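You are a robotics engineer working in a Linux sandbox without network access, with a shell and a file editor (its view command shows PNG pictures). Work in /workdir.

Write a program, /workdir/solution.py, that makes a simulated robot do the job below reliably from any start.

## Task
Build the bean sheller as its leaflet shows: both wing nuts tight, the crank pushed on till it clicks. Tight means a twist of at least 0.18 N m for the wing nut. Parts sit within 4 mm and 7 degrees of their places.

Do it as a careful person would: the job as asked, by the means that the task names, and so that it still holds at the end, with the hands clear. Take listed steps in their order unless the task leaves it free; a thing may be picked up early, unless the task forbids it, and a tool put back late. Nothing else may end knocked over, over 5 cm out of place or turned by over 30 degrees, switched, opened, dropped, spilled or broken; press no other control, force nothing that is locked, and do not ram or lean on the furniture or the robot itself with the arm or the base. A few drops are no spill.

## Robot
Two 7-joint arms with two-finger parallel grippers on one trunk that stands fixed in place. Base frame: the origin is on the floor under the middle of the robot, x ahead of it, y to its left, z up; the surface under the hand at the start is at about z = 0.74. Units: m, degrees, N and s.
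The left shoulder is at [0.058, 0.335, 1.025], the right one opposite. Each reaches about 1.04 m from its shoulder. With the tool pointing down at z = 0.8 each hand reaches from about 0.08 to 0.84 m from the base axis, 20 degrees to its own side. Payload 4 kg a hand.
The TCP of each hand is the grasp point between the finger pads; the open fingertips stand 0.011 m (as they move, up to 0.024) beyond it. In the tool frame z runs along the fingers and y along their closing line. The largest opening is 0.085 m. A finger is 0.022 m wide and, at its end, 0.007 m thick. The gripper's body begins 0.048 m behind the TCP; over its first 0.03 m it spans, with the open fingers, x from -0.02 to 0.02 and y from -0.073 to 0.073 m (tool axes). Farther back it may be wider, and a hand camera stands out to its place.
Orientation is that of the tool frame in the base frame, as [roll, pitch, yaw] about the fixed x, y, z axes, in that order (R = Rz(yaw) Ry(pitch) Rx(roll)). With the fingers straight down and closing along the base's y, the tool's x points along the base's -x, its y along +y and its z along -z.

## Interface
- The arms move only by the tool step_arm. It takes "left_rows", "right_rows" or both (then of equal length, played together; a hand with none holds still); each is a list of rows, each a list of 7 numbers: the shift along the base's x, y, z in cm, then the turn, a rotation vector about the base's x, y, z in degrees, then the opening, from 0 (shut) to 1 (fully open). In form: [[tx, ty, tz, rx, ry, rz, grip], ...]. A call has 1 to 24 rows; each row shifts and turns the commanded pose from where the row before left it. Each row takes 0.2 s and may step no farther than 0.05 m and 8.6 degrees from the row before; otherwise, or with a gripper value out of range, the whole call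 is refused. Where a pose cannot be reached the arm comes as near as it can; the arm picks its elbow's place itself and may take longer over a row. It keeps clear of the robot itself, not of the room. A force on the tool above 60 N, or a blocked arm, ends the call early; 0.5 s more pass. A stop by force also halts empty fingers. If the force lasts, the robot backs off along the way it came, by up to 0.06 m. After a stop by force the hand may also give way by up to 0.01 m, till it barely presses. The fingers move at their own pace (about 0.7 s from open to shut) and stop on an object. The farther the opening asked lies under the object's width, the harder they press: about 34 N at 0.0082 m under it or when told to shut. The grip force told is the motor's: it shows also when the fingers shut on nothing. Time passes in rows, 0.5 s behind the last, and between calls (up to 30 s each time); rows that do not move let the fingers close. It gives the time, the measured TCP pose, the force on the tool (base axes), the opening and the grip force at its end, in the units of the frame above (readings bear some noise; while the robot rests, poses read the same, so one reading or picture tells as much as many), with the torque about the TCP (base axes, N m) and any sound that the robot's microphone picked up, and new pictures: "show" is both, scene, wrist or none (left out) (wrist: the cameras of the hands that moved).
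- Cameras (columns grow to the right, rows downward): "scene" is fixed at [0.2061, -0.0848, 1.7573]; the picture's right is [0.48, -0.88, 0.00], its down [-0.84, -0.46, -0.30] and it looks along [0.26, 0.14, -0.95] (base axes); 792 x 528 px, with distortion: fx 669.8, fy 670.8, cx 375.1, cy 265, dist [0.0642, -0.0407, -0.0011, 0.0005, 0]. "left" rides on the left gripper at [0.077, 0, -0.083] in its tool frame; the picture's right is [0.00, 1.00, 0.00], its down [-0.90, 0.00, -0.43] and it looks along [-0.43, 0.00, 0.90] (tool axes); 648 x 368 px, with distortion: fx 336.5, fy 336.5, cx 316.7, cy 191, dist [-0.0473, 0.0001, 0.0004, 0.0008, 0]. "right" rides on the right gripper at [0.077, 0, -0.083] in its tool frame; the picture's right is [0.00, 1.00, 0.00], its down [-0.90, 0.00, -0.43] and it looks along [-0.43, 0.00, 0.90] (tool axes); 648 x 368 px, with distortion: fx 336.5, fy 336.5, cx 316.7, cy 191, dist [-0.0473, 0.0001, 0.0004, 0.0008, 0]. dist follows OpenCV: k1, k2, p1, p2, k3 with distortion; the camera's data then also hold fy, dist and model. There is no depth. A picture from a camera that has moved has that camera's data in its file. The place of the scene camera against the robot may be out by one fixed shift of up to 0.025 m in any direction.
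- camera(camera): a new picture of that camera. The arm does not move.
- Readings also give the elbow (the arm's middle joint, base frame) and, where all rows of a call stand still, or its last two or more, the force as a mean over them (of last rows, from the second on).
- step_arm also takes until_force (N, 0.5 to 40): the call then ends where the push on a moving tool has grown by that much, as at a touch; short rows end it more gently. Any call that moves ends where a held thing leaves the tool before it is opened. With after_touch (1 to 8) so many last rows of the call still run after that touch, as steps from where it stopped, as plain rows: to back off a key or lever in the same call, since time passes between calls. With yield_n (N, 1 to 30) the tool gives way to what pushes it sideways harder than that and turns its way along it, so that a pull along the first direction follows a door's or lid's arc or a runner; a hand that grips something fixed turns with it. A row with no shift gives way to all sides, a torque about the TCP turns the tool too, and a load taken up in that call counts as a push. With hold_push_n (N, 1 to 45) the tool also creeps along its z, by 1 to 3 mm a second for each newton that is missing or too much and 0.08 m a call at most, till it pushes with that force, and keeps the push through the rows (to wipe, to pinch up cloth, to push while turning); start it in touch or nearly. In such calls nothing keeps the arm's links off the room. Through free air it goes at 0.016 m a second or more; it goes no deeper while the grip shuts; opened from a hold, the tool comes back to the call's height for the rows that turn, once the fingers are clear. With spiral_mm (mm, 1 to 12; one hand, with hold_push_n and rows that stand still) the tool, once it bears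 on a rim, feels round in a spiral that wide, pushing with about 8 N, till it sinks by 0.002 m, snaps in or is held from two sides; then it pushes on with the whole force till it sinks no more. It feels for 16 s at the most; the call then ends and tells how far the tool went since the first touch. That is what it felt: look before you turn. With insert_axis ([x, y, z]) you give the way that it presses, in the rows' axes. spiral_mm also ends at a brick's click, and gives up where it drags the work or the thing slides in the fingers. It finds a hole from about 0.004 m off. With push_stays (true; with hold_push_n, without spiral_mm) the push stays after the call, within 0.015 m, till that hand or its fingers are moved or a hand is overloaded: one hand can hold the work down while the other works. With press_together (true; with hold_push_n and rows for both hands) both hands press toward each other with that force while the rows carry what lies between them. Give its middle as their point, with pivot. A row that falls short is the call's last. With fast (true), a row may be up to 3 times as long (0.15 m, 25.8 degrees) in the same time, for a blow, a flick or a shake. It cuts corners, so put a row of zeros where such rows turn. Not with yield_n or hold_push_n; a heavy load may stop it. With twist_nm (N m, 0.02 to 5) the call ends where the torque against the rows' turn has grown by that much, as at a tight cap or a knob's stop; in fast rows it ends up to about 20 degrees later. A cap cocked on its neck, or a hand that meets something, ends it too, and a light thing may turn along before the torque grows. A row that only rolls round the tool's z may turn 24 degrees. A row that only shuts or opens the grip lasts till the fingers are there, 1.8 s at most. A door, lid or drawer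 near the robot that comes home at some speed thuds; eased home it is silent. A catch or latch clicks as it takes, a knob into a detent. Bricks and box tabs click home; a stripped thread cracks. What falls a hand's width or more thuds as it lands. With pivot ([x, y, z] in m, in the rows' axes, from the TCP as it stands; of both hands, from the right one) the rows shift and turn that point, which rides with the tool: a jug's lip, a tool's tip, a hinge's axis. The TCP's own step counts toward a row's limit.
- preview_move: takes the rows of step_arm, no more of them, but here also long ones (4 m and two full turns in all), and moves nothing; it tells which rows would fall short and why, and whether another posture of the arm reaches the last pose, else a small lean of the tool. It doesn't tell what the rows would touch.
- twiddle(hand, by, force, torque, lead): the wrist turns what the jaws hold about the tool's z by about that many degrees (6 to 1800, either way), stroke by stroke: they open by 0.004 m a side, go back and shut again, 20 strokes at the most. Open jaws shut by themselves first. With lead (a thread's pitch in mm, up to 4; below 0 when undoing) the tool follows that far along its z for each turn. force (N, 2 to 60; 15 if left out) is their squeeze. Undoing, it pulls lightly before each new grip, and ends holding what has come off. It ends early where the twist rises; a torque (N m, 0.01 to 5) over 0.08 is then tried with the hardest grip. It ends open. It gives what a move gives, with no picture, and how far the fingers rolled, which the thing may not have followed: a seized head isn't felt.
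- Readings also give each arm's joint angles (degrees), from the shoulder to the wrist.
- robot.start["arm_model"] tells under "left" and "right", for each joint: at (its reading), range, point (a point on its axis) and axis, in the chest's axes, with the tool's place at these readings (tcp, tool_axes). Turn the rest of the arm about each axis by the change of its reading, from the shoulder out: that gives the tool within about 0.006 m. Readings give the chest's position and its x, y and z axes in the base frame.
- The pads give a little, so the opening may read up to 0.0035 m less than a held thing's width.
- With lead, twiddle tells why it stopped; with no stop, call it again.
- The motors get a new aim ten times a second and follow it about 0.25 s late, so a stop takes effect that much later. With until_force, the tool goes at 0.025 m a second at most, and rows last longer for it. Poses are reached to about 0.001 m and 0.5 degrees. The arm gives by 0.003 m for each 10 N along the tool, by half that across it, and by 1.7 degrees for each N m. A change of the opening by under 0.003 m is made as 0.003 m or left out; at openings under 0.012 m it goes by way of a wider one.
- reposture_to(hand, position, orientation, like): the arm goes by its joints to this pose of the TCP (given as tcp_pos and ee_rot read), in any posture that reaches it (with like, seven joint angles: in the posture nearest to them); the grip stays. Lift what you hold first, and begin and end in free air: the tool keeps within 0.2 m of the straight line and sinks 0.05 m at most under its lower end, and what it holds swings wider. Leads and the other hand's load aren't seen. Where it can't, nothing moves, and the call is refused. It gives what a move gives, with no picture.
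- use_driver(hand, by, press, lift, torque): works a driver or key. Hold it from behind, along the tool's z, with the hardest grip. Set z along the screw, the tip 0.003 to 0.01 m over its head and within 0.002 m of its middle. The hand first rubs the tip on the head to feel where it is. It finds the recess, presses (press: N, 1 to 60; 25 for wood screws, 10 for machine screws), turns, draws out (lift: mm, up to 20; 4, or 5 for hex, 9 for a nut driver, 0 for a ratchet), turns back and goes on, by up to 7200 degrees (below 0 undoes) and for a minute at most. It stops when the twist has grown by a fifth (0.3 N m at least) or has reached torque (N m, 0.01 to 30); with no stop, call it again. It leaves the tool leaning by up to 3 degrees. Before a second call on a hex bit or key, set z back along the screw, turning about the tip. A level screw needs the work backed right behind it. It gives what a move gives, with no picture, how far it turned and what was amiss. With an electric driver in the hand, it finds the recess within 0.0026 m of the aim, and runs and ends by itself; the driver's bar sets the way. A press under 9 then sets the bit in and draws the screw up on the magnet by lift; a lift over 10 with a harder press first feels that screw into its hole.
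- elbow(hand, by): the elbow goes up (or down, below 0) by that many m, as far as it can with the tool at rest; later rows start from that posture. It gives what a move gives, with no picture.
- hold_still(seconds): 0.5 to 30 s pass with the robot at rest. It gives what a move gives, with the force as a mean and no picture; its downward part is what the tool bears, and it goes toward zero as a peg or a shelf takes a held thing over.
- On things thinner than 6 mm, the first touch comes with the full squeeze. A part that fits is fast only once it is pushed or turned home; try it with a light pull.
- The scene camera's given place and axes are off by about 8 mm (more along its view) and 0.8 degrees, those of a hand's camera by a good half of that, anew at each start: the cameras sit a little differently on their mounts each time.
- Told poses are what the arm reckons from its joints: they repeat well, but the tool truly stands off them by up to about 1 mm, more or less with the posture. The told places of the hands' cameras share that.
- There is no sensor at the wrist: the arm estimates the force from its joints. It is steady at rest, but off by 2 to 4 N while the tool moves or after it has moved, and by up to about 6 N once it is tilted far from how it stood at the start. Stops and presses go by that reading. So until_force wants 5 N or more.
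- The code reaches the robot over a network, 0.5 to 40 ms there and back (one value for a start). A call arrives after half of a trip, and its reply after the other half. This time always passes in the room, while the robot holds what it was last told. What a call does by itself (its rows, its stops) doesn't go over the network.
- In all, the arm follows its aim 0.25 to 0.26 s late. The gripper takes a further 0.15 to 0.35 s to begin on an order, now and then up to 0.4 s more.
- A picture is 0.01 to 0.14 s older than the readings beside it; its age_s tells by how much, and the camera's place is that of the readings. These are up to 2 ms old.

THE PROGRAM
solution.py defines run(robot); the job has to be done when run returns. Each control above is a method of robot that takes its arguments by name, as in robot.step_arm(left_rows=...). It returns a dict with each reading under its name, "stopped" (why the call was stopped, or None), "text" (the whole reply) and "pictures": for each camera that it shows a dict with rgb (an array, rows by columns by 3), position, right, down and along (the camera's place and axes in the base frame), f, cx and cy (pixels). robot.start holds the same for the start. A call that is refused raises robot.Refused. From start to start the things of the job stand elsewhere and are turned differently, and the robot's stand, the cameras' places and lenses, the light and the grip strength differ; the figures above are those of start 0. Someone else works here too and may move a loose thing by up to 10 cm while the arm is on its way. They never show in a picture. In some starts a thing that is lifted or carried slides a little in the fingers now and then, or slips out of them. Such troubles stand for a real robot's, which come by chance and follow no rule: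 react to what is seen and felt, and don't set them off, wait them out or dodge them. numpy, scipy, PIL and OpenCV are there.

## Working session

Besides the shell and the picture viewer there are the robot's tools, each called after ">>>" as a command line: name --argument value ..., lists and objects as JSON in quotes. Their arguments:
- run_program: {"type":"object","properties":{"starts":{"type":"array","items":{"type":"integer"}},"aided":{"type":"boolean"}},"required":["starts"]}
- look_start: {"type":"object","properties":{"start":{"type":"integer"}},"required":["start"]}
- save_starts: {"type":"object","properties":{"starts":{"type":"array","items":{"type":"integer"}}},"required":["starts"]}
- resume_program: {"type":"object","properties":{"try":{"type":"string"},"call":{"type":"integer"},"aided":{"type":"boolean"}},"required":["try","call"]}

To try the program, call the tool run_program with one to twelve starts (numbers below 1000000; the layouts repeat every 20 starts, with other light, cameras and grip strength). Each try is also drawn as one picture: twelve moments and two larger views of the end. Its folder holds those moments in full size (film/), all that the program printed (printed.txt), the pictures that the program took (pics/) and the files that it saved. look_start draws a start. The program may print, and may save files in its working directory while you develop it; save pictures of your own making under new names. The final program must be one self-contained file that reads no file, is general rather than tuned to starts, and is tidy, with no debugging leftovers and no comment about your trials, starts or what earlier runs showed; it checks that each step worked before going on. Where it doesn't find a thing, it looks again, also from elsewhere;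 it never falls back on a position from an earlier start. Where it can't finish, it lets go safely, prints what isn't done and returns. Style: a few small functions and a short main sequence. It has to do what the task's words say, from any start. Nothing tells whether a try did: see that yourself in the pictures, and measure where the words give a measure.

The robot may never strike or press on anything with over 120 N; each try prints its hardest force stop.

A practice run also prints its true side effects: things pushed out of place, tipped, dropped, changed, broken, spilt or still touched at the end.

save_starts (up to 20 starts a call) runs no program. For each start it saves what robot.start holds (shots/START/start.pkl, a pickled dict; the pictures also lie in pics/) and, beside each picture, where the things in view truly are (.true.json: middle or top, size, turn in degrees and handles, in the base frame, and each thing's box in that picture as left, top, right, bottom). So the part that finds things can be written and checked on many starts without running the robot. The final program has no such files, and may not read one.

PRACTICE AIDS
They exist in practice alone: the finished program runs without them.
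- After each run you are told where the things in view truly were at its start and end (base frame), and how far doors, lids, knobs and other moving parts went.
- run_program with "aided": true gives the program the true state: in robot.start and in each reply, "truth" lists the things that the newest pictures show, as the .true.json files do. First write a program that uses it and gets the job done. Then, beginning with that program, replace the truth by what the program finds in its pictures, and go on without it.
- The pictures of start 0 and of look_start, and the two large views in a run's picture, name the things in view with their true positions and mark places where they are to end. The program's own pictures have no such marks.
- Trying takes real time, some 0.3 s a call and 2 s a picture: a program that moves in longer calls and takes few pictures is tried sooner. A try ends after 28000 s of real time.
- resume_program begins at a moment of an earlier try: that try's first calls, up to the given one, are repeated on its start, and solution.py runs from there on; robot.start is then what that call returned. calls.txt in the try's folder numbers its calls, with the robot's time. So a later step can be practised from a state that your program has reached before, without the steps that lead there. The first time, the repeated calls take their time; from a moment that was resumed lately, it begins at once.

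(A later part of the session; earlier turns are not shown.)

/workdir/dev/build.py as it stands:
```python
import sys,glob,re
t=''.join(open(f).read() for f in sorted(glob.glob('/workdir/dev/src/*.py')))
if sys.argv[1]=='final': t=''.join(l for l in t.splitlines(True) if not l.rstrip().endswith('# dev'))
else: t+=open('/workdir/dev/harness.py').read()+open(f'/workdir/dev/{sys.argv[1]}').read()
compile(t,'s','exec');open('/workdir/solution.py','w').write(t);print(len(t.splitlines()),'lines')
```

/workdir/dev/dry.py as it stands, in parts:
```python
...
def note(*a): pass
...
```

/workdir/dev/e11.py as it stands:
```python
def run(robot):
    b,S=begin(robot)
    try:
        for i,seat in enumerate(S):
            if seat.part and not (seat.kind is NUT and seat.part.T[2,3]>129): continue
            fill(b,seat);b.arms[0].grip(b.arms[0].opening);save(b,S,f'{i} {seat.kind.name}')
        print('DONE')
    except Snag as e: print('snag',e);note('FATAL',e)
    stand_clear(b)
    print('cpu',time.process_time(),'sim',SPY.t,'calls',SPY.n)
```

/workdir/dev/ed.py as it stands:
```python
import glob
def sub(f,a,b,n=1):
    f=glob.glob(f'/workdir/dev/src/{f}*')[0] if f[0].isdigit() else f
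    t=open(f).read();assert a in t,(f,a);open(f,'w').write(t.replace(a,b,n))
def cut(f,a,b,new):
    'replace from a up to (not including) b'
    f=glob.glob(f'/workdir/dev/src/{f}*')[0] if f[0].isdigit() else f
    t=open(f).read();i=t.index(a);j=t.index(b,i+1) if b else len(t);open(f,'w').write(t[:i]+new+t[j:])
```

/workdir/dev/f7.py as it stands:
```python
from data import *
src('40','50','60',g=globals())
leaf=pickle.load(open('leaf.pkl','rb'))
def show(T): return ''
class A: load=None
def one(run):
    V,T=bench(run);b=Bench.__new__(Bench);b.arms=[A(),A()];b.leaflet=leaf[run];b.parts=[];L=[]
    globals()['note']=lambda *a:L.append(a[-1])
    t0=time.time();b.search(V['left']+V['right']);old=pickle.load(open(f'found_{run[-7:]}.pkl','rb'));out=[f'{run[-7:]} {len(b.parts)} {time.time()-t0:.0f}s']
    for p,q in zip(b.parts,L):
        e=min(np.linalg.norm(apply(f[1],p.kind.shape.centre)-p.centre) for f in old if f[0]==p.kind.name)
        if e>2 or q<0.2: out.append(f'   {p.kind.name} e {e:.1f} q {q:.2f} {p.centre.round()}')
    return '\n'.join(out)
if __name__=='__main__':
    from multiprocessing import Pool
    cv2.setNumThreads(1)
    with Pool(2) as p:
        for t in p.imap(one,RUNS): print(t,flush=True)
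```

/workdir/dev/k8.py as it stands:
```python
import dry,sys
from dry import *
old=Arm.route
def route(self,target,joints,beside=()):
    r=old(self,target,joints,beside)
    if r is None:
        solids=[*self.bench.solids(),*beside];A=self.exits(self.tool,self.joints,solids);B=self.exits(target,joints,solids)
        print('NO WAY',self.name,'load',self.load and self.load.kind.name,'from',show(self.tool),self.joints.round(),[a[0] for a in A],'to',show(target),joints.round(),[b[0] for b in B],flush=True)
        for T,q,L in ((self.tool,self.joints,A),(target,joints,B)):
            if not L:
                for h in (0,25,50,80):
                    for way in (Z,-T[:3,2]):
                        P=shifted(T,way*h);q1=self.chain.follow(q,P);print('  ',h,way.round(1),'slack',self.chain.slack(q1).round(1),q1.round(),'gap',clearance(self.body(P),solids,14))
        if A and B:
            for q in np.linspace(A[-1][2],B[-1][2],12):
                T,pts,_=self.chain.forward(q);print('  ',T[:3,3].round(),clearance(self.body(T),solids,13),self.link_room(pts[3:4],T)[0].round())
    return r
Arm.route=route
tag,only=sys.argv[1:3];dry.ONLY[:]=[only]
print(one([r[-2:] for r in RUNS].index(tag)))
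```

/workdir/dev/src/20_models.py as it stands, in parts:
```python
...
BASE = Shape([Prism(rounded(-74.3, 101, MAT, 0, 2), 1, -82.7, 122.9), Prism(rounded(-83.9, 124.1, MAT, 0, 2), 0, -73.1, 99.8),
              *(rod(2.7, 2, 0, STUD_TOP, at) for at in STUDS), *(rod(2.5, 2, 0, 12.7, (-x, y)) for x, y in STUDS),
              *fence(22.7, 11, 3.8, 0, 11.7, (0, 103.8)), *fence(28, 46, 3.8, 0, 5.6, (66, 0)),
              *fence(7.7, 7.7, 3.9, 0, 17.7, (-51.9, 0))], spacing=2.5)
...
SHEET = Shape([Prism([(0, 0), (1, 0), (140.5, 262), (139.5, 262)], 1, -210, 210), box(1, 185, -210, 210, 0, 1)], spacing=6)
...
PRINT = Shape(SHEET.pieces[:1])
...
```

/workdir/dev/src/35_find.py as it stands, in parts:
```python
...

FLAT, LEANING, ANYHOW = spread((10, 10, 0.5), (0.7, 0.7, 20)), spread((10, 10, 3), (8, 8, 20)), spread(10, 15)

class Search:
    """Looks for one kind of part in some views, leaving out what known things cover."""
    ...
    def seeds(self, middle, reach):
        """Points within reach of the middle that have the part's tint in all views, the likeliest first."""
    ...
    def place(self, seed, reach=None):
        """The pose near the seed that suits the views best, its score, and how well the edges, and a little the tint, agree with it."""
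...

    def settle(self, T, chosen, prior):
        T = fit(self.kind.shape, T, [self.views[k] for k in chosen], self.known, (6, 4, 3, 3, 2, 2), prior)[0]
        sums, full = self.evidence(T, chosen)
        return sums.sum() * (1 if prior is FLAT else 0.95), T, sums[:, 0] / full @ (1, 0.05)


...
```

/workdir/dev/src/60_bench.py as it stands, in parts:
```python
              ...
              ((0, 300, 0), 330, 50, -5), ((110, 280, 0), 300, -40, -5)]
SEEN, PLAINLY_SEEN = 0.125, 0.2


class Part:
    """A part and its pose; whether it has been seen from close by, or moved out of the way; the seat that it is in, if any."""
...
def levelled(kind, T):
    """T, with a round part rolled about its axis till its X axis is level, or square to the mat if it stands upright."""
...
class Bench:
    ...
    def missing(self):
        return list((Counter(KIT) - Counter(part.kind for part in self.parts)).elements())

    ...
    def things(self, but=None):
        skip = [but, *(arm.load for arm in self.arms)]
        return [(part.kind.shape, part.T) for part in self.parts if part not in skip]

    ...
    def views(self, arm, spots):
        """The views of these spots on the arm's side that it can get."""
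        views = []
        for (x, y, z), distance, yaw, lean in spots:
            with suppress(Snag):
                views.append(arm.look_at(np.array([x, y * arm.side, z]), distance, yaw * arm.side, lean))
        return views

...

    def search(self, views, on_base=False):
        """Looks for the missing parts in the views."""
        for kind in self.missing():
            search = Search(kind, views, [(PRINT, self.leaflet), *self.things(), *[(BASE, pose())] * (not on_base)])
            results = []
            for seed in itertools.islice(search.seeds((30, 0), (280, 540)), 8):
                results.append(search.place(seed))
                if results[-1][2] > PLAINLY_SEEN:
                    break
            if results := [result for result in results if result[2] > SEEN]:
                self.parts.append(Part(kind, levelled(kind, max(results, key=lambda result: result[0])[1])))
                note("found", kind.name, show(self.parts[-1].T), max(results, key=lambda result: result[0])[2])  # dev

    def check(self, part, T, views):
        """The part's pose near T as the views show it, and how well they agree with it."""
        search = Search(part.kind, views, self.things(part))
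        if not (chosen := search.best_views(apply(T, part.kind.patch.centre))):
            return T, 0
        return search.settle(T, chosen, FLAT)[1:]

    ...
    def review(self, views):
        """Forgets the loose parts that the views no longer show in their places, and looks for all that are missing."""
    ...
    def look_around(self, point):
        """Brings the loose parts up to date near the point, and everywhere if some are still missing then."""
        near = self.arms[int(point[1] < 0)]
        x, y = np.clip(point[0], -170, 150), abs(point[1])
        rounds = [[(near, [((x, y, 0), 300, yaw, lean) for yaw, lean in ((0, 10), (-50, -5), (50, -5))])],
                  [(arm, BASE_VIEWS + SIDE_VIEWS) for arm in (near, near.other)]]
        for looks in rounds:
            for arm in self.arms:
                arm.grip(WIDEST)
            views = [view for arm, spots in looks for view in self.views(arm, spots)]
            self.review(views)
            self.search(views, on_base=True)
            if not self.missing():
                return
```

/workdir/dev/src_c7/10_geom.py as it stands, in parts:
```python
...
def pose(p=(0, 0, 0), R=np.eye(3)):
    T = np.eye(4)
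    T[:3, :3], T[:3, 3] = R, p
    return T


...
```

View /workdir/pics/a.png

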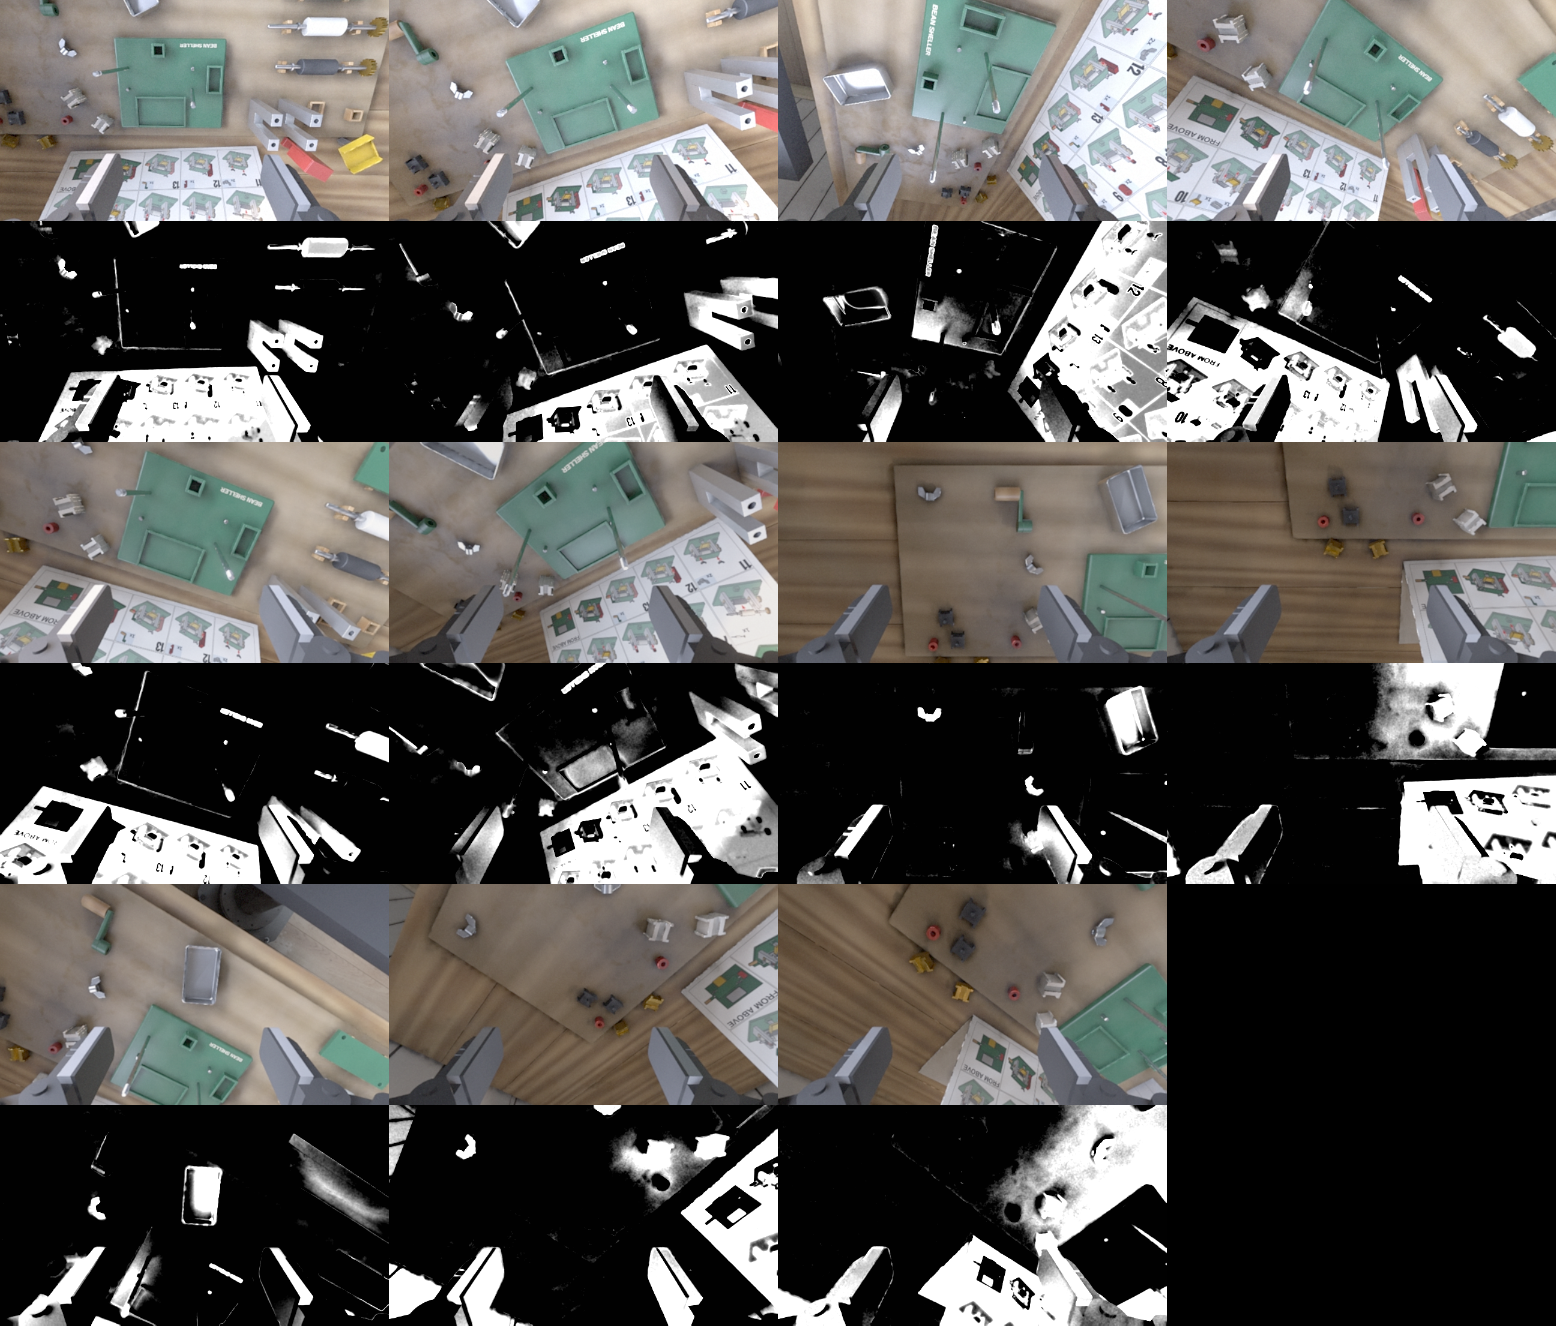

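```bash
cd /workdir/dev; cat > p2.py <<'E'
from ed import *
cut('60','    def search(self','    def check(','''    def search(self, views):
        """Looks for the missing parts in the views: on bare wood first, then also on the base and the leaflet's foot."""
        for masked in ([(SHEET, self.leaflet), (BASE, pose())], [(PRINT, self.leaflet)]):
            for kind in self.missing():
                _, T, seen = Search(kind, views, masked + self.things()).find()
                if seen > SEEN:
                    self.parts.append(Part(kind, levelled(kind, T)))
                    note("found", kind.name, show(self.parts[-1].T), seen)  # dev

''')
sub('60','''            self.search(views, on_base=True)
''','')
sub('60','''            views = [view for arm, spots in looks for view in self.views(arm, spots)]
            self.review(views)
''','''            self.review([view for arm, spots in looks for view in self.views(arm, spots)])
''')
sub('60','SEEN, PLAINLY_SEEN = 0.125, 0.2\n','')
sub('35','FLAT, LEANING,','SEEN, PLAINLY_SEEN = 0.125, 0.2\nFLAT, LEANING,')
sub('35','''    def settle(self, T''','''    def find(self):
        """Like place, for anywhere on the table."""
        best = 0, None, 0
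        for seed in itertools.islice(self.seeds((30, 0), (280, 540)), 14):
            if (result := self.place(seed))[2] > SEEN and result[0] > best[0]:
                best = result
            if best[2] > PLAINLY_SEEN:
                break
        return best

    def settle(self, T''')
E
python3 p2.py; export OMP_NUM_THREADS=1; python3 f7.py | paste -s | fold -w 200;  (python3 k8.py 24 "wing nut" > a.txt; python3 k8.py 25 crank >> a.txt; python3 k8.py 34 "brass bearing" >> a.txt) & python3 k8.py 32 "gear guard" > b.txt; wait; cat a.txt b.txt | cut -c1-260
```

```text
_start6 19 19s	start20 19 20s	start21 19 21s	   wing nut e 0.0 q 0.19 [  25. -416.  -17.]	start22 19 18s	start23 19 18s	start24 19 30s	   brass bearing e 0.1 q 0.17 [ 139. -335.   -9.]	
   black bearing e 0.0 q 0.19 [  85. -304.   -2.]	start25 19 19s	start27 19 19s	start28 19 17s	start29 19 18s	start30 19 17s	start31 19 22s	   wing nut e 0.0 q 0.19 [  79. -412.  -17.]	
start32 19 31s	start33 19 20s	start34 19 21s	   wing nut e 0.0 q 0.20 [ -68. -416.  -18.]	start35 19 19s	start36 19 17s	start37 19 19s	start38 19 23s	start39 19 22s
start24 sim 140 cpu 7
  wing nut      r cost 12.1 (2.2 1.2) w 35.3 open 51.3 51.3 lean 45 45 tip [-0. -0.  8.] spot [-160.    0.] 2.3s 
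  wing nut      l cost  1.9 (0.0 0.0) w 35.3 open 51.3 51.3 lean 0 0 tip [-0. -0.  6.] fall 0 0.5s 
  wing nut      l cost 21.5 (2.2 1.2) w 35.3 open 51.3 51.3 lean 45 45 tip [-0. -0.  8.] spot [-160.    0.] 3.8s 
  wing nut      r cost  2.2 (0.0 0.0) w 35.3 open 51.3 51.3 lean 0 0 tip [ 0. -0.  6.] fall 0 0.5s 
start25 sim 49 cpu 2
  crank         r cost 13.6 (0.0 2.7) w 6 open 22 22 lean 0 45 tip [-25. -19.  -3.] fall 0 1.9s 
start34 sim 141 cpu 40
  brass bearing r cost  7.5 (0.0 2.2) w 24 open 40 40 lean 1 0 tip [-4. -0.  6.] fall 3 1.7s 
  ROUGH brass bearing r cost 2.5 room (np.float32(1.0120554), np.float64(34.60245280665852)) w 18.6 lean 0 z [-0.  0. -1.] tip [-14.  -1.  11.] to [-160.  120.   -2.] up [0. 1. 0.] 30.9s 
  brass bearing l cost 21.6 (1.4 0.0) w 28 open 44 44 lean 45 45 tip [-0.  4. 12.] spot [-160.  120.] 6.4s 
  brass bearing r cost  7.3 (0.0 0.0) w 24 open 40 40 lean 0 0 tip [ 0. -0.  4.] fall 27 1.3s 
start32 sim 100 cpu 24
  ROUGH gear guard l cost 5.8 room (0, np.float64(31.094556916391184)) w 15.1 lean 20 z [-0.   -0.34 -0.94] tip [-20.   3.   4.] to [-160.    0.   -1.] up [ 0. -1.  0.] 20.8s 
  gear guard    l cost 12.4 (0.0 0.0) w 44 open 60 60 lean 60 30 tip [ 0. -2. 87.] spot [-158.    2.] 3.0s 
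  gear guard    l cost  0.8 (0.0 0.0) w 44 open 60 60 lean 0 0 tip [-0. -2. 84.] fall 0 0.3s 
```

```bash
cd /workdir/dev; python3 build.py e11.py
```

```text
1978 lines
```

>>> run_program --starts '[41,45,49,51,52,53]' --aided true

```text
start 41: the program ran to its end; ended at 2777 s after 1257 calls; force stops 0; side effects: none; picture: runs/025_start41/film.png
truly, at the start (base frame, m): side frame middle [0.573, 0.08, 0.811], turned -90.0 degrees; brass bearing middle [0.551, -0.305, 0.76], turned -34.0 degrees; white bearing middle [0.683, -0.354, 0.755], turned 124.0 degrees; black bearing middle [0.661, -0.452, 0.752], turned 5.0 degrees; red buffer middle [0.672, -0.405, 0.748], turned -98.0 degrees; side frame middle [0.573, 0.14, 0.811], turned -90.0 degrees; brass bearing middle [0.621, -0.365, 0.76], turned -155.0 degrees; white bearing middle [0.552, -0.234, 0.767], turned 4.0 degrees; black bearing middle [0.538, -0.405, 0.764], turned -91.0 degrees; red buffer middle [0.57, -0.462, 0.76], turned 24.0 degrees; black roller middle [0.477, 0.197, 0.772], turned 0.0 degrees; white roller middle [0.407, 0.186, 0.772], turned 0.0 degrees; feed chute middle [0.546, 0.237, 0.786], turned -164.0 degrees; gear guard middle [0.731, 0.303, 0.753], turned 6.0 degrees; top plate middle [0.333, 0.185, 0.765], turned -90.0 degrees; pod pan middle [0.295, -0.171, 0.765], turned 84.0 degrees
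truly, at the end (base frame, m): side frame middle [0.505, -0.174, 0.825], turned 90.0 degrees; brass bearing middle [0.505, -0.174, 0.814], turned -90.0 degrees; white bearing middle [0.504, -0.048, 0.837], turned -89.0 degrees; black bearing middle [0.505, -0.173, 0.865], turned 91.0 degrees; side frame middle [0.504, -0.048, 0.825], turned -90.0 degrees; brass bearing middle [0.504, -0.047, 0.814], turned -90.0 degrees; white bearing middle [0.505, -0.174, 0.837], turned 91.0 degrees; red buffer middle [0.505, -0.173, 0.875], turned -126.0 degrees; black roller middle [0.504, -0.101, 0.822], turned 1.0 degrees; white roller middle [0.504, -0.109, 0.853], turned 1.0 degrees; feed chute middle [0.456, -0.111, 0.8], turned -90.0 degrees; gear guard middle [0.505, -0.009, 0.821], turned -90.0 degrees; top plate middle [0.504, -0.11, 0.888], turned -90.0 degrees; pod pan middle [0.571, -0.11, 0.779], turned 90.0 degrees; wing nut middle [0.484, -0.173, 0.902], turned -42.0 degrees; sheller crank middle [0.507, -0.226, 0.828], turned 1.0 degrees
DONE
cpu 149.701545111 sim 2777.3 calls 1257

start 45: the program ran to its end; ended at 2493 s after 1207 calls; force stops 0; side effects: none; picture: runs/025_start45/film.png
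truly, at the start (base frame, m): side frame middle [0.573, 0.18, 0.811], turned -90.0 degrees; brass bearing middle [0.655, -0.341, 0.748], turned 157.0 degrees; white bearing middle [0.648, -0.252, 0.752], turned 42.0 degrees; black bearing middle [0.597, -0.334, 0.764], turned 144.0 degrees; red buffer middle [0.552, -0.159, 0.76], turned 107.0 degrees; side frame middle [0.573, 0.24, 0.811], turned -90.0 degrees; brass bearing middle [0.588, -0.269, 0.76], turned 96.0 degrees; white bearing middle [0.526, -0.255, 0.767], turned -90.0 degrees; black bearing middle [0.526, -0.315, 0.764], turned -90.0 degrees; red buffer middle [0.526, -0.375, 0.76], turned -90.0 degrees; black roller middle [0.478, 0.297, 0.772], turned 0.0 degrees; white roller middle [0.408, 0.286, 0.772], turned 0.0 degrees; feed chute middle [0.668, 0.355, 0.774], turned 133.0 degrees; gear guard middle [0.558, 0.345, 0.807], turned -15.0 degrees; top plate middle [0.333, 0.285, 0.765], turned -90.0 degrees; pod pan middle [0.341, -0.023, 0.765], turned 171.0 degrees
truly, at the end (base frame, m): side frame middle [0.505, -0.074, 0.825], turned -90.0 degrees; black bearing middle [0.505, 0.051, 0.865], turned 90.0 degrees; side frame middle [0.505, 0.051, 0.825], turned -91.0 degrees; brass bearing middle [0.505, 0.052, 0.814], turned 90.0 degrees; white bearing middle [0.505, 0.051, 0.837], turned 90.0 degrees; red buffer middle [0.506, 0.051, 0.876], turned 180.0 degrees; black roller middle [0.505, 0.0, 0.822], turned 0.0 degrees; white roller middle [0.505, -0.011, 0.853], turned 0.0 degrees; feed chute middle [0.456, -0.011, 0.8], turned -90.0 degrees; gear guard middle [0.505, 0.09, 0.821], turned -90.0 degrees; top plate middle [0.505, -0.01, 0.888], turned -90.0 degrees; pod pan middle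 [0.571, -0.012, 0.779], turned -90.0 degrees; wing nut middle [0.525, 0.051, 0.902], turned 0.0 degrees; sheller crank middle [0.505, -0.128, 0.828], turned 0.0 degrees
DONE
cpu 104.44934727 sim 2492.8 calls 1207

start 49: the program ran to its end; ended at 3186 s after 1328 calls; force stops 0; side effects: none; picture: runs/025_start49/film.png
truly, at the start (base frame, m): side frame middle [0.623, 0.28, 0.811], turned -90.0 degrees; brass bearing middle [0.582, -0.116, 0.76], turned -117.0 degrees; white bearing middle [0.708, -0.151, 0.752], turned -21.0 degrees; black bearing middle [0.636, -0.133, 0.764], turned 86.0 degrees; red buffer middle [0.634, -0.176, 0.76], turned 71.0 degrees; side frame middle [0.623, 0.34, 0.811], turned -90.0 degrees; brass bearing middle [0.575, -0.048, 0.76], turned 20.0 degrees; white bearing middle [0.593, -0.232, 0.767], turned -103.0 degrees; black bearing middle [0.728, -0.177, 0.752], turned 29.0 degrees; red buffer middle [0.69, -0.269, 0.748], turned 48.0 degrees; black roller middle [0.527, 0.397, 0.772], turned 0.0 degrees; white roller middle [0.457, 0.386, 0.772], turned 0.0 degrees; feed chute middle [0.73, 0.436, 0.774], turned 42.0 degrees; gear guard middle [0.753, 0.349, 0.762], turned -97.0 degrees; top plate middle [0.383, 0.385, 0.765], turned -90.0 degrees; pod pan middle [0.378, 0.024, 0.765], turned 79.0 degrees
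truly, at the end (base frame, m): side frame middle [0.555, 0.151, 0.825], turned -90.0 degrees; white bearing middle [0.554, 0.027, 0.837], turned -90.0 degrees; black bearing middle [0.555, 0.152, 0.865], turned 90.0 degrees; red buffer middle [0.556, 0.153, 0.876], turned -48.0 degrees; side frame middle [0.555, 0.027, 0.825], turned 91.0 degrees; black roller middle [0.555, 0.1, 0.822], turned 0.0 degrees; white roller middle [0.555, 0.091, 0.853], turned 0.0 degrees; feed chute middle [0.506, 0.089, 0.8], turned -90.0 degrees; gear guard middle [0.554, 0.191, 0.821], turned -90.0 degrees; top plate middle [0.554, 0.09, 0.888], turned -90.0 degrees; pod pan middle [0.621, 0.088, 0.779], turned -90.0 degrees; wing nut middle [0.534, 0.027, 0.902], turned -173.0 degrees; wing nut middle [0.574, 0.151, 0.902], turned 0.0 degrees; sheller crank middle [0.552, -0.026, 0.828], turned 179.0 degrees
DONE
cpu 227.746008077 sim 3186.4 calls 1328

start 51: the program ran to its end; ended at 2823 s after 1309 calls; force stops 0; side effects: none; picture: runs/025_start51/film.png
truly, at the start (base frame, m): side frame middle [0.623, 0.18, 0.811], turned -90.0 degrees; brass bearing middle [0.635, -0.164, 0.76], turned 170.0 degrees; white bearing middle [0.604, -0.271, 0.767], turned -47.0 degrees; black bearing middle [0.657, -0.259, 0.764], turned 18.0 degrees; red buffer middle [0.638, -0.375, 0.76], turned -90.0 degrees; side frame middle [0.623, 0.24, 0.811], turned -90.0 degrees; brass bearing middle [0.696, -0.37, 0.748], turned 8.0 degrees; white bearing middle [0.608, -0.216, 0.767], turned 89.0 degrees; black bearing middle [0.576, -0.315, 0.764], turned -90.0 degrees; red buffer middle [0.598, -0.355, 0.76], turned -73.0 degrees; black roller middle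 [0.527, 0.297, 0.772], turned 0.0 degrees; white roller middle [0.457, 0.286, 0.772], turned 0.0 degrees; feed chute middle [0.626, 0.385, 0.786], turned -90.0 degrees; gear guard middle [0.787, 0.271, 0.753], turned -156.0 degrees; top plate middle [0.383, 0.285, 0.765], turned -90.0 degrees; pod pan middle [0.382, 0.053, 0.765], turned 95.0 degrees
truly, at the end (base frame, m): side frame middle [0.555, -0.072, 0.825], turned 91.0 degrees; white bearing middle [0.555, 0.051, 0.837], turned 90.0 degrees; black bearing middle [0.554, -0.073, 0.865], turned -90.0 degrees; red buffer middle [0.555, 0.053, 0.876], turned -60.0 degrees; side frame middle [0.555, 0.052, 0.825], turned 90.0 degrees; brass bearing middle [0.555, -0.073, 0.814], turned -90.0 degrees; white bearing middle [0.554, -0.073, 0.837], turned 90.0 degrees; black bearing middle [0.555, 0.053, 0.865], turned -90.0 degrees; black roller middle [0.555, 0.0, 0.822], turned 0.0 degrees; white roller middle [0.555, -0.011, 0.853], turned 0.0 degrees; feed chute middle [0.506, -0.01, 0.8], turned -90.0 degrees; gear guard middle [0.555, 0.09, 0.821], turned -90.0 degrees; top plate middle [0.554, -0.01, 0.888], turned -90.0 degrees; pod pan middle [0.621, -0.011, 0.779], turned 90.0 degrees; wing nut middle [0.534, -0.072, 0.902], turned -41.0 degrees; wing nut middle [0.574, 0.052, 0.902], turned 2.0 degrees
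DONE
cpu 157.064027992 sim 2822.8 calls 1309

start 52: the program ran to its end; ended at 1646 s after 657 calls; force stops 0; side effects: none; picture: runs/025_start52/film.png
truly, at the start (base frame, m): side frame middle [0.573, 0.28, 0.811], turned -90.0 degrees; brass bearing middle [0.554, -0.224, 0.76], turned 31.0 degrees; white bearing middle [0.648, -0.163, 0.755], turned 106.0 degrees; black bearing middle [0.544, -0.055, 0.764], turned 98.0 degrees; red buffer middle [0.641, -0.215, 0.748], turned -165.0 degrees; side frame middle [0.573, 0.34, 0.811], turned -90.0 degrees; brass bearing middle [0.599, -0.259, 0.76], turned 12.0 degrees; white bearing middle [0.518, -0.173, 0.767], turned -76.0 degrees; black bearing middle [0.57, -0.152, 0.764], turned 91.0 degrees; red buffer middle [0.596, -0.092, 0.76], turned -151.0 degrees; black roller middle [0.477, 0.397, 0.772], turned 0.0 degrees; white roller middle [0.407, 0.386, 0.772], turned 0.0 degrees; feed chute middle [0.65, 0.449, 0.774], turned -117.0 degrees; gear guard middle [0.73, 0.305, 0.756], turned 93.0 degrees; top plate middle [0.333, 0.385, 0.765], turned -90.0 degrees; pod pan middle [0.324, 0.144, 0.765], turned 83.0 degrees
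truly, at the end (base frame, m): side frame middle [0.504, 0.027, 0.825], turned 90.0 degrees; brass bearing middle [0.503, 0.153, 0.814], turned 90.0 degrees; white bearing middle [0.504, 0.028, 0.837], turned 90.0 degrees; black bearing middle [0.504, 0.152, 0.865], turned 90.0 degrees; red buffer middle [0.505, 0.028, 0.88], turned 16.0 degrees; side frame middle [0.504, 0.153, 0.825], turned -90.0 degrees; brass bearing middle [0.504, 0.027, 0.814], turned 90.0 degrees; white bearing middle [0.503, 0.153, 0.837], turned -90.0 degrees; black bearing middle [0.505, 0.028, 0.865], turned 90.0 degrees; red buffer middle [0.503, 0.152, 0.879], turned -149.0 degrees; black roller middle [0.503, 0.101, 0.822], turned 0.0 degrees; white roller middle [0.504, 0.091, 0.853], turned 0.0 degrees; feed chute middle [0.343, 0.127, 0.771], turned -90.0 degrees; gear guard middle [0.73, 0.305, 0.756], turned 93.0 degrees; top plate middle [0.333, 0.385, 0.765], turned -90.0 degrees; pod pan middle [0.569, 0.089, 0.779], turned 90.0 degrees
snag there is no way to take the feed chute
cpu 194.117336075 sim 1645.9 calls 657

start 53: the program ran to its end; ended at 2465 s after 1168 calls; force stops 0; side effects: none; picture: runs/025_start53/film.png
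truly, at the start (base frame, m): side frame middle [0.623, 0.23, 0.811], turned -90.0 degrees; brass bearing middle [0.571, -0.095, 0.76], turned 82.0 degrees; white bearing middle [0.736, -0.19, 0.755], turned -17.0 degrees; black bearing middle [0.689, -0.213, 0.759], turned -45.0 degrees; red buffer middle [0.72, -0.29, 0.748], turned 3.0 degrees; side frame middle [0.623, 0.29, 0.811], turned -90.0 degrees; brass bearing middle [0.621, -0.208, 0.76], turned 27.0 degrees; white bearing middle [0.571, -0.284, 0.767], turned 134.0 degrees; black bearing middle [0.696, -0.325, 0.752], turned -179.0 degrees; red buffer middle [0.63, -0.145, 0.76], turned 143.0 degrees; black roller middle [0.527, 0.347, 0.772], turned 0.0 degrees; white roller middle [0.457, 0.336, 0.772], turned 0.0 degrees; feed chute middle [0.701, 0.37, 0.774], turned 149.0 degrees; gear guard middle [0.574, 0.351, 0.807], turned -5.0 degrees; top plate middle [0.383, 0.335, 0.765], turned -90.0 degrees; pod pan middle [0.498, -0.183, 0.765], turned -112.0 degrees
truly, at the end (base frame, m): side frame middle [0.554, 0.102, 0.825], turned -90.0 degrees; black bearing middle [0.554, 0.103, 0.865], turned -90.0 degrees; red buffer middle [0.555, 0.103, 0.876], turned -179.0 degrees; side frame middle [0.554, -0.023, 0.825], turned -90.0 degrees; white bearing middle [0.555, 0.101, 0.837], turned 90.0 degrees; black roller middle [0.555, 0.053, 0.822], turned 0.0 degrees; white roller middle [0.555, 0.04, 0.853], turned 0.0 degrees; feed chute middle [0.506, 0.039, 0.8], turned -90.0 degrees; gear guard middle [0.555, 0.141, 0.821], turned -90.0 degrees; top plate middle [0.554, 0.04, 0.888], turned 89.0 degrees; pod pan middle [0.621, 0.038, 0.779], turned 90.0 degrees; wing nut middle [0.534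, -0.023, 0.902], turned -37.0 degrees; wing nut middle [0.574, 0.101, 0.902], turned 180.0 degrees; sheller crank middle [0.555, -0.077, 0.828], turned 2.0 degrees
DONE
cpu 126.308007539 sim 2465.3 calls 1168
```

```bash
cd /workdir/runs; for s in 41 45 49 51 52 53; do echo == $s; grep -E "SNAG|FATAL|tap |gone|None False|pressed" 025_start$s/log.txt | cut -c1-200; done; sed -n '/saved 9/,$p' 025_start52/log.txt | cut -c1-200
```

```text
== 41
[467 1054s] pressed True [-0.8   0.7  -6.18 -0.23 -0.11 -0.1 ] [-0.9  0.4 -1.4]
[501 1110s] pressed True [-0.56  1.59 -0.42  0.07 -0.11  0.1 ] [-1.1 -0.   0.8]
[883 1930s] SNAG the wing nut has left the fingers
[1169 2585s] tap [0 0 0] [ 0.01  0.06  8.03  0.07 -0.17  0.13] [-1.5  0.3 -1.6]
== 45
[495 1143s] pressed True [-0.94 -0.17 -4.38  0.1  -0.19  0.3 ] [ 0.2 -0.   1.4]
[533 1204s] pressed True [-0.95  0.68 -0.77 -0.01  0.01  0.1 ] [-0.3 -0.1  3.9]
[686 1536s] SNAG it found no way there; nothing moved
[1096 2324s] tap [0 0 0] [-0.01 -0.69 11.19 -0.11  0.27 -0.16] [ 0.2 -0.8 -1.6]
[1102 2331s] tap [0 1 0] [ 0.44  1.48 11.29  0.09 -0.03 -0.16] [ 0.6  0.  -0.1]
[1108 2338s] tap [ 0 -1  0] [ 1.01 -1.2  11.19 -0.12 -0.23 -0.06] [ 1.8 -0.1  0.2]
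[1114 2344s] tap [1 0 0] [ 0.85 -0.72 11.4   0.09  0.07  0.04] [1.3 0.3 0.1]
[1120 2351s] tap [-1  0  0] [-1.45 -0.91 11.19 -0.01  0.07  0.04] [-0.2 -0.6 -1.1]
[1126 2358s] tap [1 1 0] [ 0.84  0.69 11.19 -0.01 -0.03  0.04] [ 0.6 -0.4 -0.5]
[1132 2365s] tap [ 1 -1  0] [ 1.64 -0.91 11.09 -0.01 -0.03  0.04] [0.8 0.4 3.4]
[1138 2372s] tap [-1  1  0] [-0.95  0.78  6.59 -0.01  0.07  0.04] [ 1.1 -1.1 -2.2]
== 49
[249 667s] SNAG the white bearing is not where it was
[260 704s] gone white bearing
[299 797s] move white bearing right 1.6 [ 140.61 -241.04    2.42    0.    180.      0.  ] None False white bearing 28.13
[540 1382s] pressed True [ 1.09 -0.29 -2.48  0.12  0.4  -0.06] [-1.5  0.8  0.7]
[580 1460s] pressed True [-1.53 -0.35 -2.54 -0.22 -0.3  -0.  ] [-1.6  0.7  0.3]
[724 1796s] SNAG the wing nut is not between the fingers
[736 1840s] gone wing nut
[951 2306s] SNAG the wing nut is not between the fingers
[972 2395s] move wing nut right 4.1 [ -86.47 -115.39   17.05 -157.19  -65.11  -27.72] None False wing nut 30.79
[984 2421s] SNAG there is no room to put the wing nut down
[1167 2795s] move gear guard left 1.8 [179.95 265.83  24.4  166.49 -44.61  29.36] None False gear guard 27.95
[1262 3031s] SNAG the crank has left the fingers
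== 51
[492 1093s] pressed True [-1.19  0.5  -6.04 -0.3  -0.2   0.39] [-1.01 -1.29  3.  ]
[536 1171s] pressed True [-1.03  0.58 -1.33 -0.1  -0.4   0.  ] [-1.5   0.21  2.2 ]
[873 1889s] move wing nut right 2.5 [  81.59 -421.84    1.13 -127.28  127.28   -0.  ] None False wing nut 31.33
[929 2058s] SNAG the wing nut is not between the fingers
== 52
[487 1166s] pressed True [ 1.29  0.71 -6.    0.02  0.1   0.01] [ 1.5 -0.6  2.5]
[527 1233s] pressed True [-0.17  0.97 -4.53  0.06  0.01 -0.19] [ 3.1 -0.   1.4]
[591 1365s] SNAG the feed chute has left the fingers
[607 1428s] move feed chute left 0.6 [ 152.68  369.13   26.37   90.   -155.88   -0.  ] None False feed chute 58.57
[629 1513s] move feed chute right 2.0 [-193.74  -55.81   15.1   127.28 -127.28   -0.  ] None False wing nut 36.43
[642 1572s] SNAG the wing nut has left the fingers
[654 1603s] gone wing nut
[654 1603s] FATAL there is no way to take the feed chute
== 53
[204 558s] move black roller left 1.0 [ 31.41 310.48  99.2  180.     0.     0.  ] None False gear guard 44.46
[495 1156s] pressed True [-0.48  0.15 -2.9  -0.03 -0.19  0.  ] [-0.49  1.6   0.3 ]
[536 1219s] pressed True [ 0.18 -0.03 -0.14 -0.03 -0.19  0.  ] [0.1 1.2 0. ]
[448 1065s] == saved 9 black bearing
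[452 1080s] studied red buffer 326.36 0.55 325.22 0.55 [-0.13 -0.2   4.15] TRUE [ 0.3 -0.3  0.3] tilt 0 vs 1
[456 1107s] studied red buffer 315.13 0.53 318.89 0.54 [-0.18 -0.09  4.99] TRUE [ 0.7 -0.2  0. ] tilt 0 vs 0
[456 1107s] move red buffer left 7.1 [  92.48 -181.79   20.94 -179.9    -0.     -0.81] [ -0.    62.   141.27 180.    -0.     0.  ] True red buffer 16
[460 1132s] before grasp [ 0.33 -0.01 -0.02 -0.07  0.25 -0.7 ] 0.55 TRUE [-0.1 -0.3  0.3] tilt 0 vs 0
[467 1141s] gripped 14.0 20.8 [ 1.1 -0.8  1.3] [ 0.52  0.35  0.13 -0.01  0.14 -0.18]
[469 1142s] in hand [ 0.91 -0.11  0.   -0.03 -5.08  0.01] 0.39 14.0 TRUE [ 0.1  0.4 -0.3] tilt 0 vs 5
[472 1147s] in hand [-0.16  0.16 -0.16 -0.35  2.52  0.03] 0.37 13.2 TRUE [-0.4  0.  -0.5] tilt 5 vs 2
[472 1147s] base seen [ 0.26  0.2  -0.2  -0.11 -0.2   0.  ] 0.46
[472 1147s] mate seen [-0.15  0.99  0.   -0.    0.01 -0.17] 0.3
[480 1156s] sink None [-0.21 -0.8   0.98 -0.05 -0.05  0.2 ] [-0.  -0.5  7.7]
[480 1156s] let go [-0.21 -0.8   0.98 -0.05 -0.05  0.2 ] [-0.  -0.5  7.7]
[487 1166s] pressed True [ 1.29  0.71 -6.    0.02  0.1   0.01] [ 1.5 -0.6  2.5]
[492 1175s] seated [ 0.66 -0.12  4.68  0.38 -1.49 -0.01] 0.49 4.9 TRUE [-0.7  0.1  0.3] tilt 0 vs 2
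[493 1176s] == saved 10 red buffer
[493 1176s] move red buffer right 7.6 [ 137.18 -304.77    9.24  179.87   -0.      0.4 ] [   0.    -62.    141.27    0.   -180.      0.  ] True red buffer 16
[497 1188s] before grasp [ 0.13  0.31  0.04  0.01  0.29 -0.47] 0.55 TRUE [ 0.5 -0.5 -0. ] tilt 0 vs 0
[504 1198s] gripped 14.4 20.5 [ 2.6  1.  -2.1] [ 0.33  0.21 -0.24  0.06 -0.18 -0.03]
[506 1199s] in hand [ 0.02 -0.1   0.45  0.06  0.52  0.01] 0.39 14.4 TRUE [ 1.2  0.6 -0.3] tilt 0 vs 0
[510 1210s] in hand [ 0.45  0.01 -1.07  0.65  1.6  -0.01] 0.43 14.4 TRUE [-1.5 -0.2  1.1] tilt 0 vs 2
[510 1210s] base seen [-0.24  0.24  0.48 -0.22  0.02 -0.08] 0.52
[510 1210s] mate seen [ 0.39 -1.09 -0.    0.01  0.01  0.11] 0.43
[518 1219s] sink None [-0.4   1.09  5.03  0.3   0.04 -0.27] [ 0.4 -2.3  6.4]
[520 1223s] spiral [0.69 2.95 0.03 0.4  0.34 0.24] [ 0.7 -1.  -2.7]
[521 1224s] sink None [-0.08 -0.14 -0.08 -0.    0.14  0.24] [ 0.4 -0.6  0.1]
[521 1224s] let go [ 0.62  2.81 -0.08 -0.    0.14  0.24] [ 0.4 -0.6  0.1]
[527 1233s] pressed True [-0.17  0.97 -4.53  0.06  0.01 -0.19] [ 3.1 -0.   1.4]
[533 1252s] seated [ 2.33 -0.51  5.13  0.12 -1.18 -0.04] 0.48 5.3 TRUE [-0.3  0.5  0.9] tilt 0 vs 1
[534 1253s] == saved 11 red buffer
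[539 1272s] studied pod pan 1398.0 0.29 1407.38 0.29 [ 0.23  0.87 -0.21] TRUE [ 0.  -1.   0.6] tilt 0 vs 1
[539 1272s] move pod pan left 5.3 [-153.39   52.11   18.23  120.14 -133.59   -1.35] [  91.5     0.     33.25  127.28 -127.28    0.  ] True pod pan 3
[542 1276s] before grasp [ 0.52 -0.01 -0.58  0.49 -1.04 -1.07] 0.32 TRUE [-0.3 -0.8  1.2] tilt 0 vs 1
[549 1286s] gripped 2.8 29.2 [ 0.1 -0.4  1.4] [-0.25  0.03  0.72 -0.43  0.02 -0.01]
[551 1287s] in hand [-0.41  0.04  0.4  -0.18 -0.05 -0.12] 0.35 2.8 TRUE [ 1.2  0.1 -1.8] tilt 0 vs 1
[555 1294s] in hand [ 0.11 -0.02 -0.05 -0.21  0.21 -0.13] 0.38 2.8 TRUE [ 0.1 -0.5 -1.6] tilt 1 vs 0
[555 1294s] base seen [ 0.34 -0.31  0.53 -0.13 -0.    0.04] 0.54
[562 1302s] sink stopped in row 6 (left hand): the force on the tool changed  [ 0.17  0.03  3.34  0.09  0.19 -0.21] [-0.  -0.4  4. ]
[563 1303s] nudge False [ 0.56  1.24  1.64 -0.11  0.39  0.19] [-2.6 -0.9  3.3]
[564 1305s] nudge False [-0.7   2.18  0.77 -0.01 -0.21 -0.21] [ 1.2 -2.6  2.2]
[565 1306s] nudge False [-1.46  0.11 -0.59  0.09 -0.11  0.09] [2.6 2.2 2.2]
[566 1308s] nudge False [-0.54  0.18 -1.57  0.39  0.39  0.09] [-1.1  4.9  4.2]
[567 1309s] nudge False [-0.43  0.14 -1.65  0.39  0.19  0.19] [-1.3  4.6  4.3]
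[568 1310s] sink None [-0.16  0.24 -1.69 -0.01 -0.11 -0.11] [-2.7  4.6  4.8]
[568 1310s] let go [-0.16  0.24 -1.69 -0.01 -0.11 -0.11] [-2.7  4.6  4.8]
[575 1326s] seated [-0.17 -0.48  0.94  0.1  -1.63 -0.06] 0.36 1.79 TRUE [ 0.2 -0.5 -0.9] tilt 0 vs 2
[576 1327s] == saved 12 pod pan
[580 1344s] studied feed chute 1329.29 0.41 1330.42 0.41 [ 0.46 -0.1   0.65] TRUE [-0.4  0.5 -0.6] tilt 0 vs 0
[580 1344s] move feed chute left 0.8 [ 143.55  360.3    42.1  -174.87   41.47   -0.13] [-51.9    0.    67.97 180.     0.     0.  ] True feed chute 56
[583 1353s] before grasp [-0.42  0.09 -1.02 -0.11  0.22  0.24] 0.41 TRUE [-0.2  0.3  0.4] tilt 0 vs 0
[590 1363s] gripped 56.0 33.5 [-0.6 -0.5  1.5] [-0.27 -0.57  0.31 -0.28 -0.08 -0.12]
[591 1365s] SNAG the feed chute has left the fingers
[603 1399s] found feed chute [135.48 343.22 -19.62 -66.91  15.73 -24.28] 0.42
[607 1428s] studied feed chute 1052.78 0.41 1054.17 0.41 [ 0.2  -0.17  0.27] TRUE [-0.9  1.4 -0.1] tilt 68 vs 68
[607 1428s] move feed chute left 0.6 [ 152.68  369.13   26.37   90.   -155.88   -0.  ] None False feed chute 58.57
[610 1460s] before grasp [-0.19 -0.24 -0.01 -0.04 -0.1  -0.07] 0.48 TRUE [-0.7  1.6 -0.1] tilt 68 vs 68
[617 1470s] gripped 58.8 33.5 [-0.1 -0.3  2. ] [-0.14  0.47 -0.11  0.09  0.29 -0.14]
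[622 1485s] set down stopped in row 21 (left hand): the force on the tool changed [ 0.2   0.28  0.16  0.16 -0.42 -0.04] [ 1.1 -0.   2.7]
[629 1513s] studied feed chute 1084.81 0.42 1086.95 0.42 [ 0.28 -0.35  0.1 ] TRUE [ 0.   0.8 -0.3] tilt 68 vs 68
[629 1513s] move feed chute right 2.0 [-193.74  -55.81   15.1   127.28 -127.28   -0.  ] None False wing nut 36.43
[633 1560s] before grasp [ 2.35 -0.75 -0.04  0.03  0.04 -2.96] 0.34 
[640 1569s] gripped 23.6 34.0 [ 3.3 -0.   2.5] [-0.42 -0.14 -1.78  0.03  0.19  0.29]
[642 1572s] SNAG the wing nut has left the fingers
[654 1603s] gone wing nut
[654 1603s] found wing nut [-221.51  -80.07   -8.5   106.42 -106.75  -36.  ] 0.32
[654 1603s] found wing nut [-100.84 -303.03   -6.6    91.41  -11.06  -36.71] 0.17
[654 1603s] FATAL there is no way to take the feed chute
```

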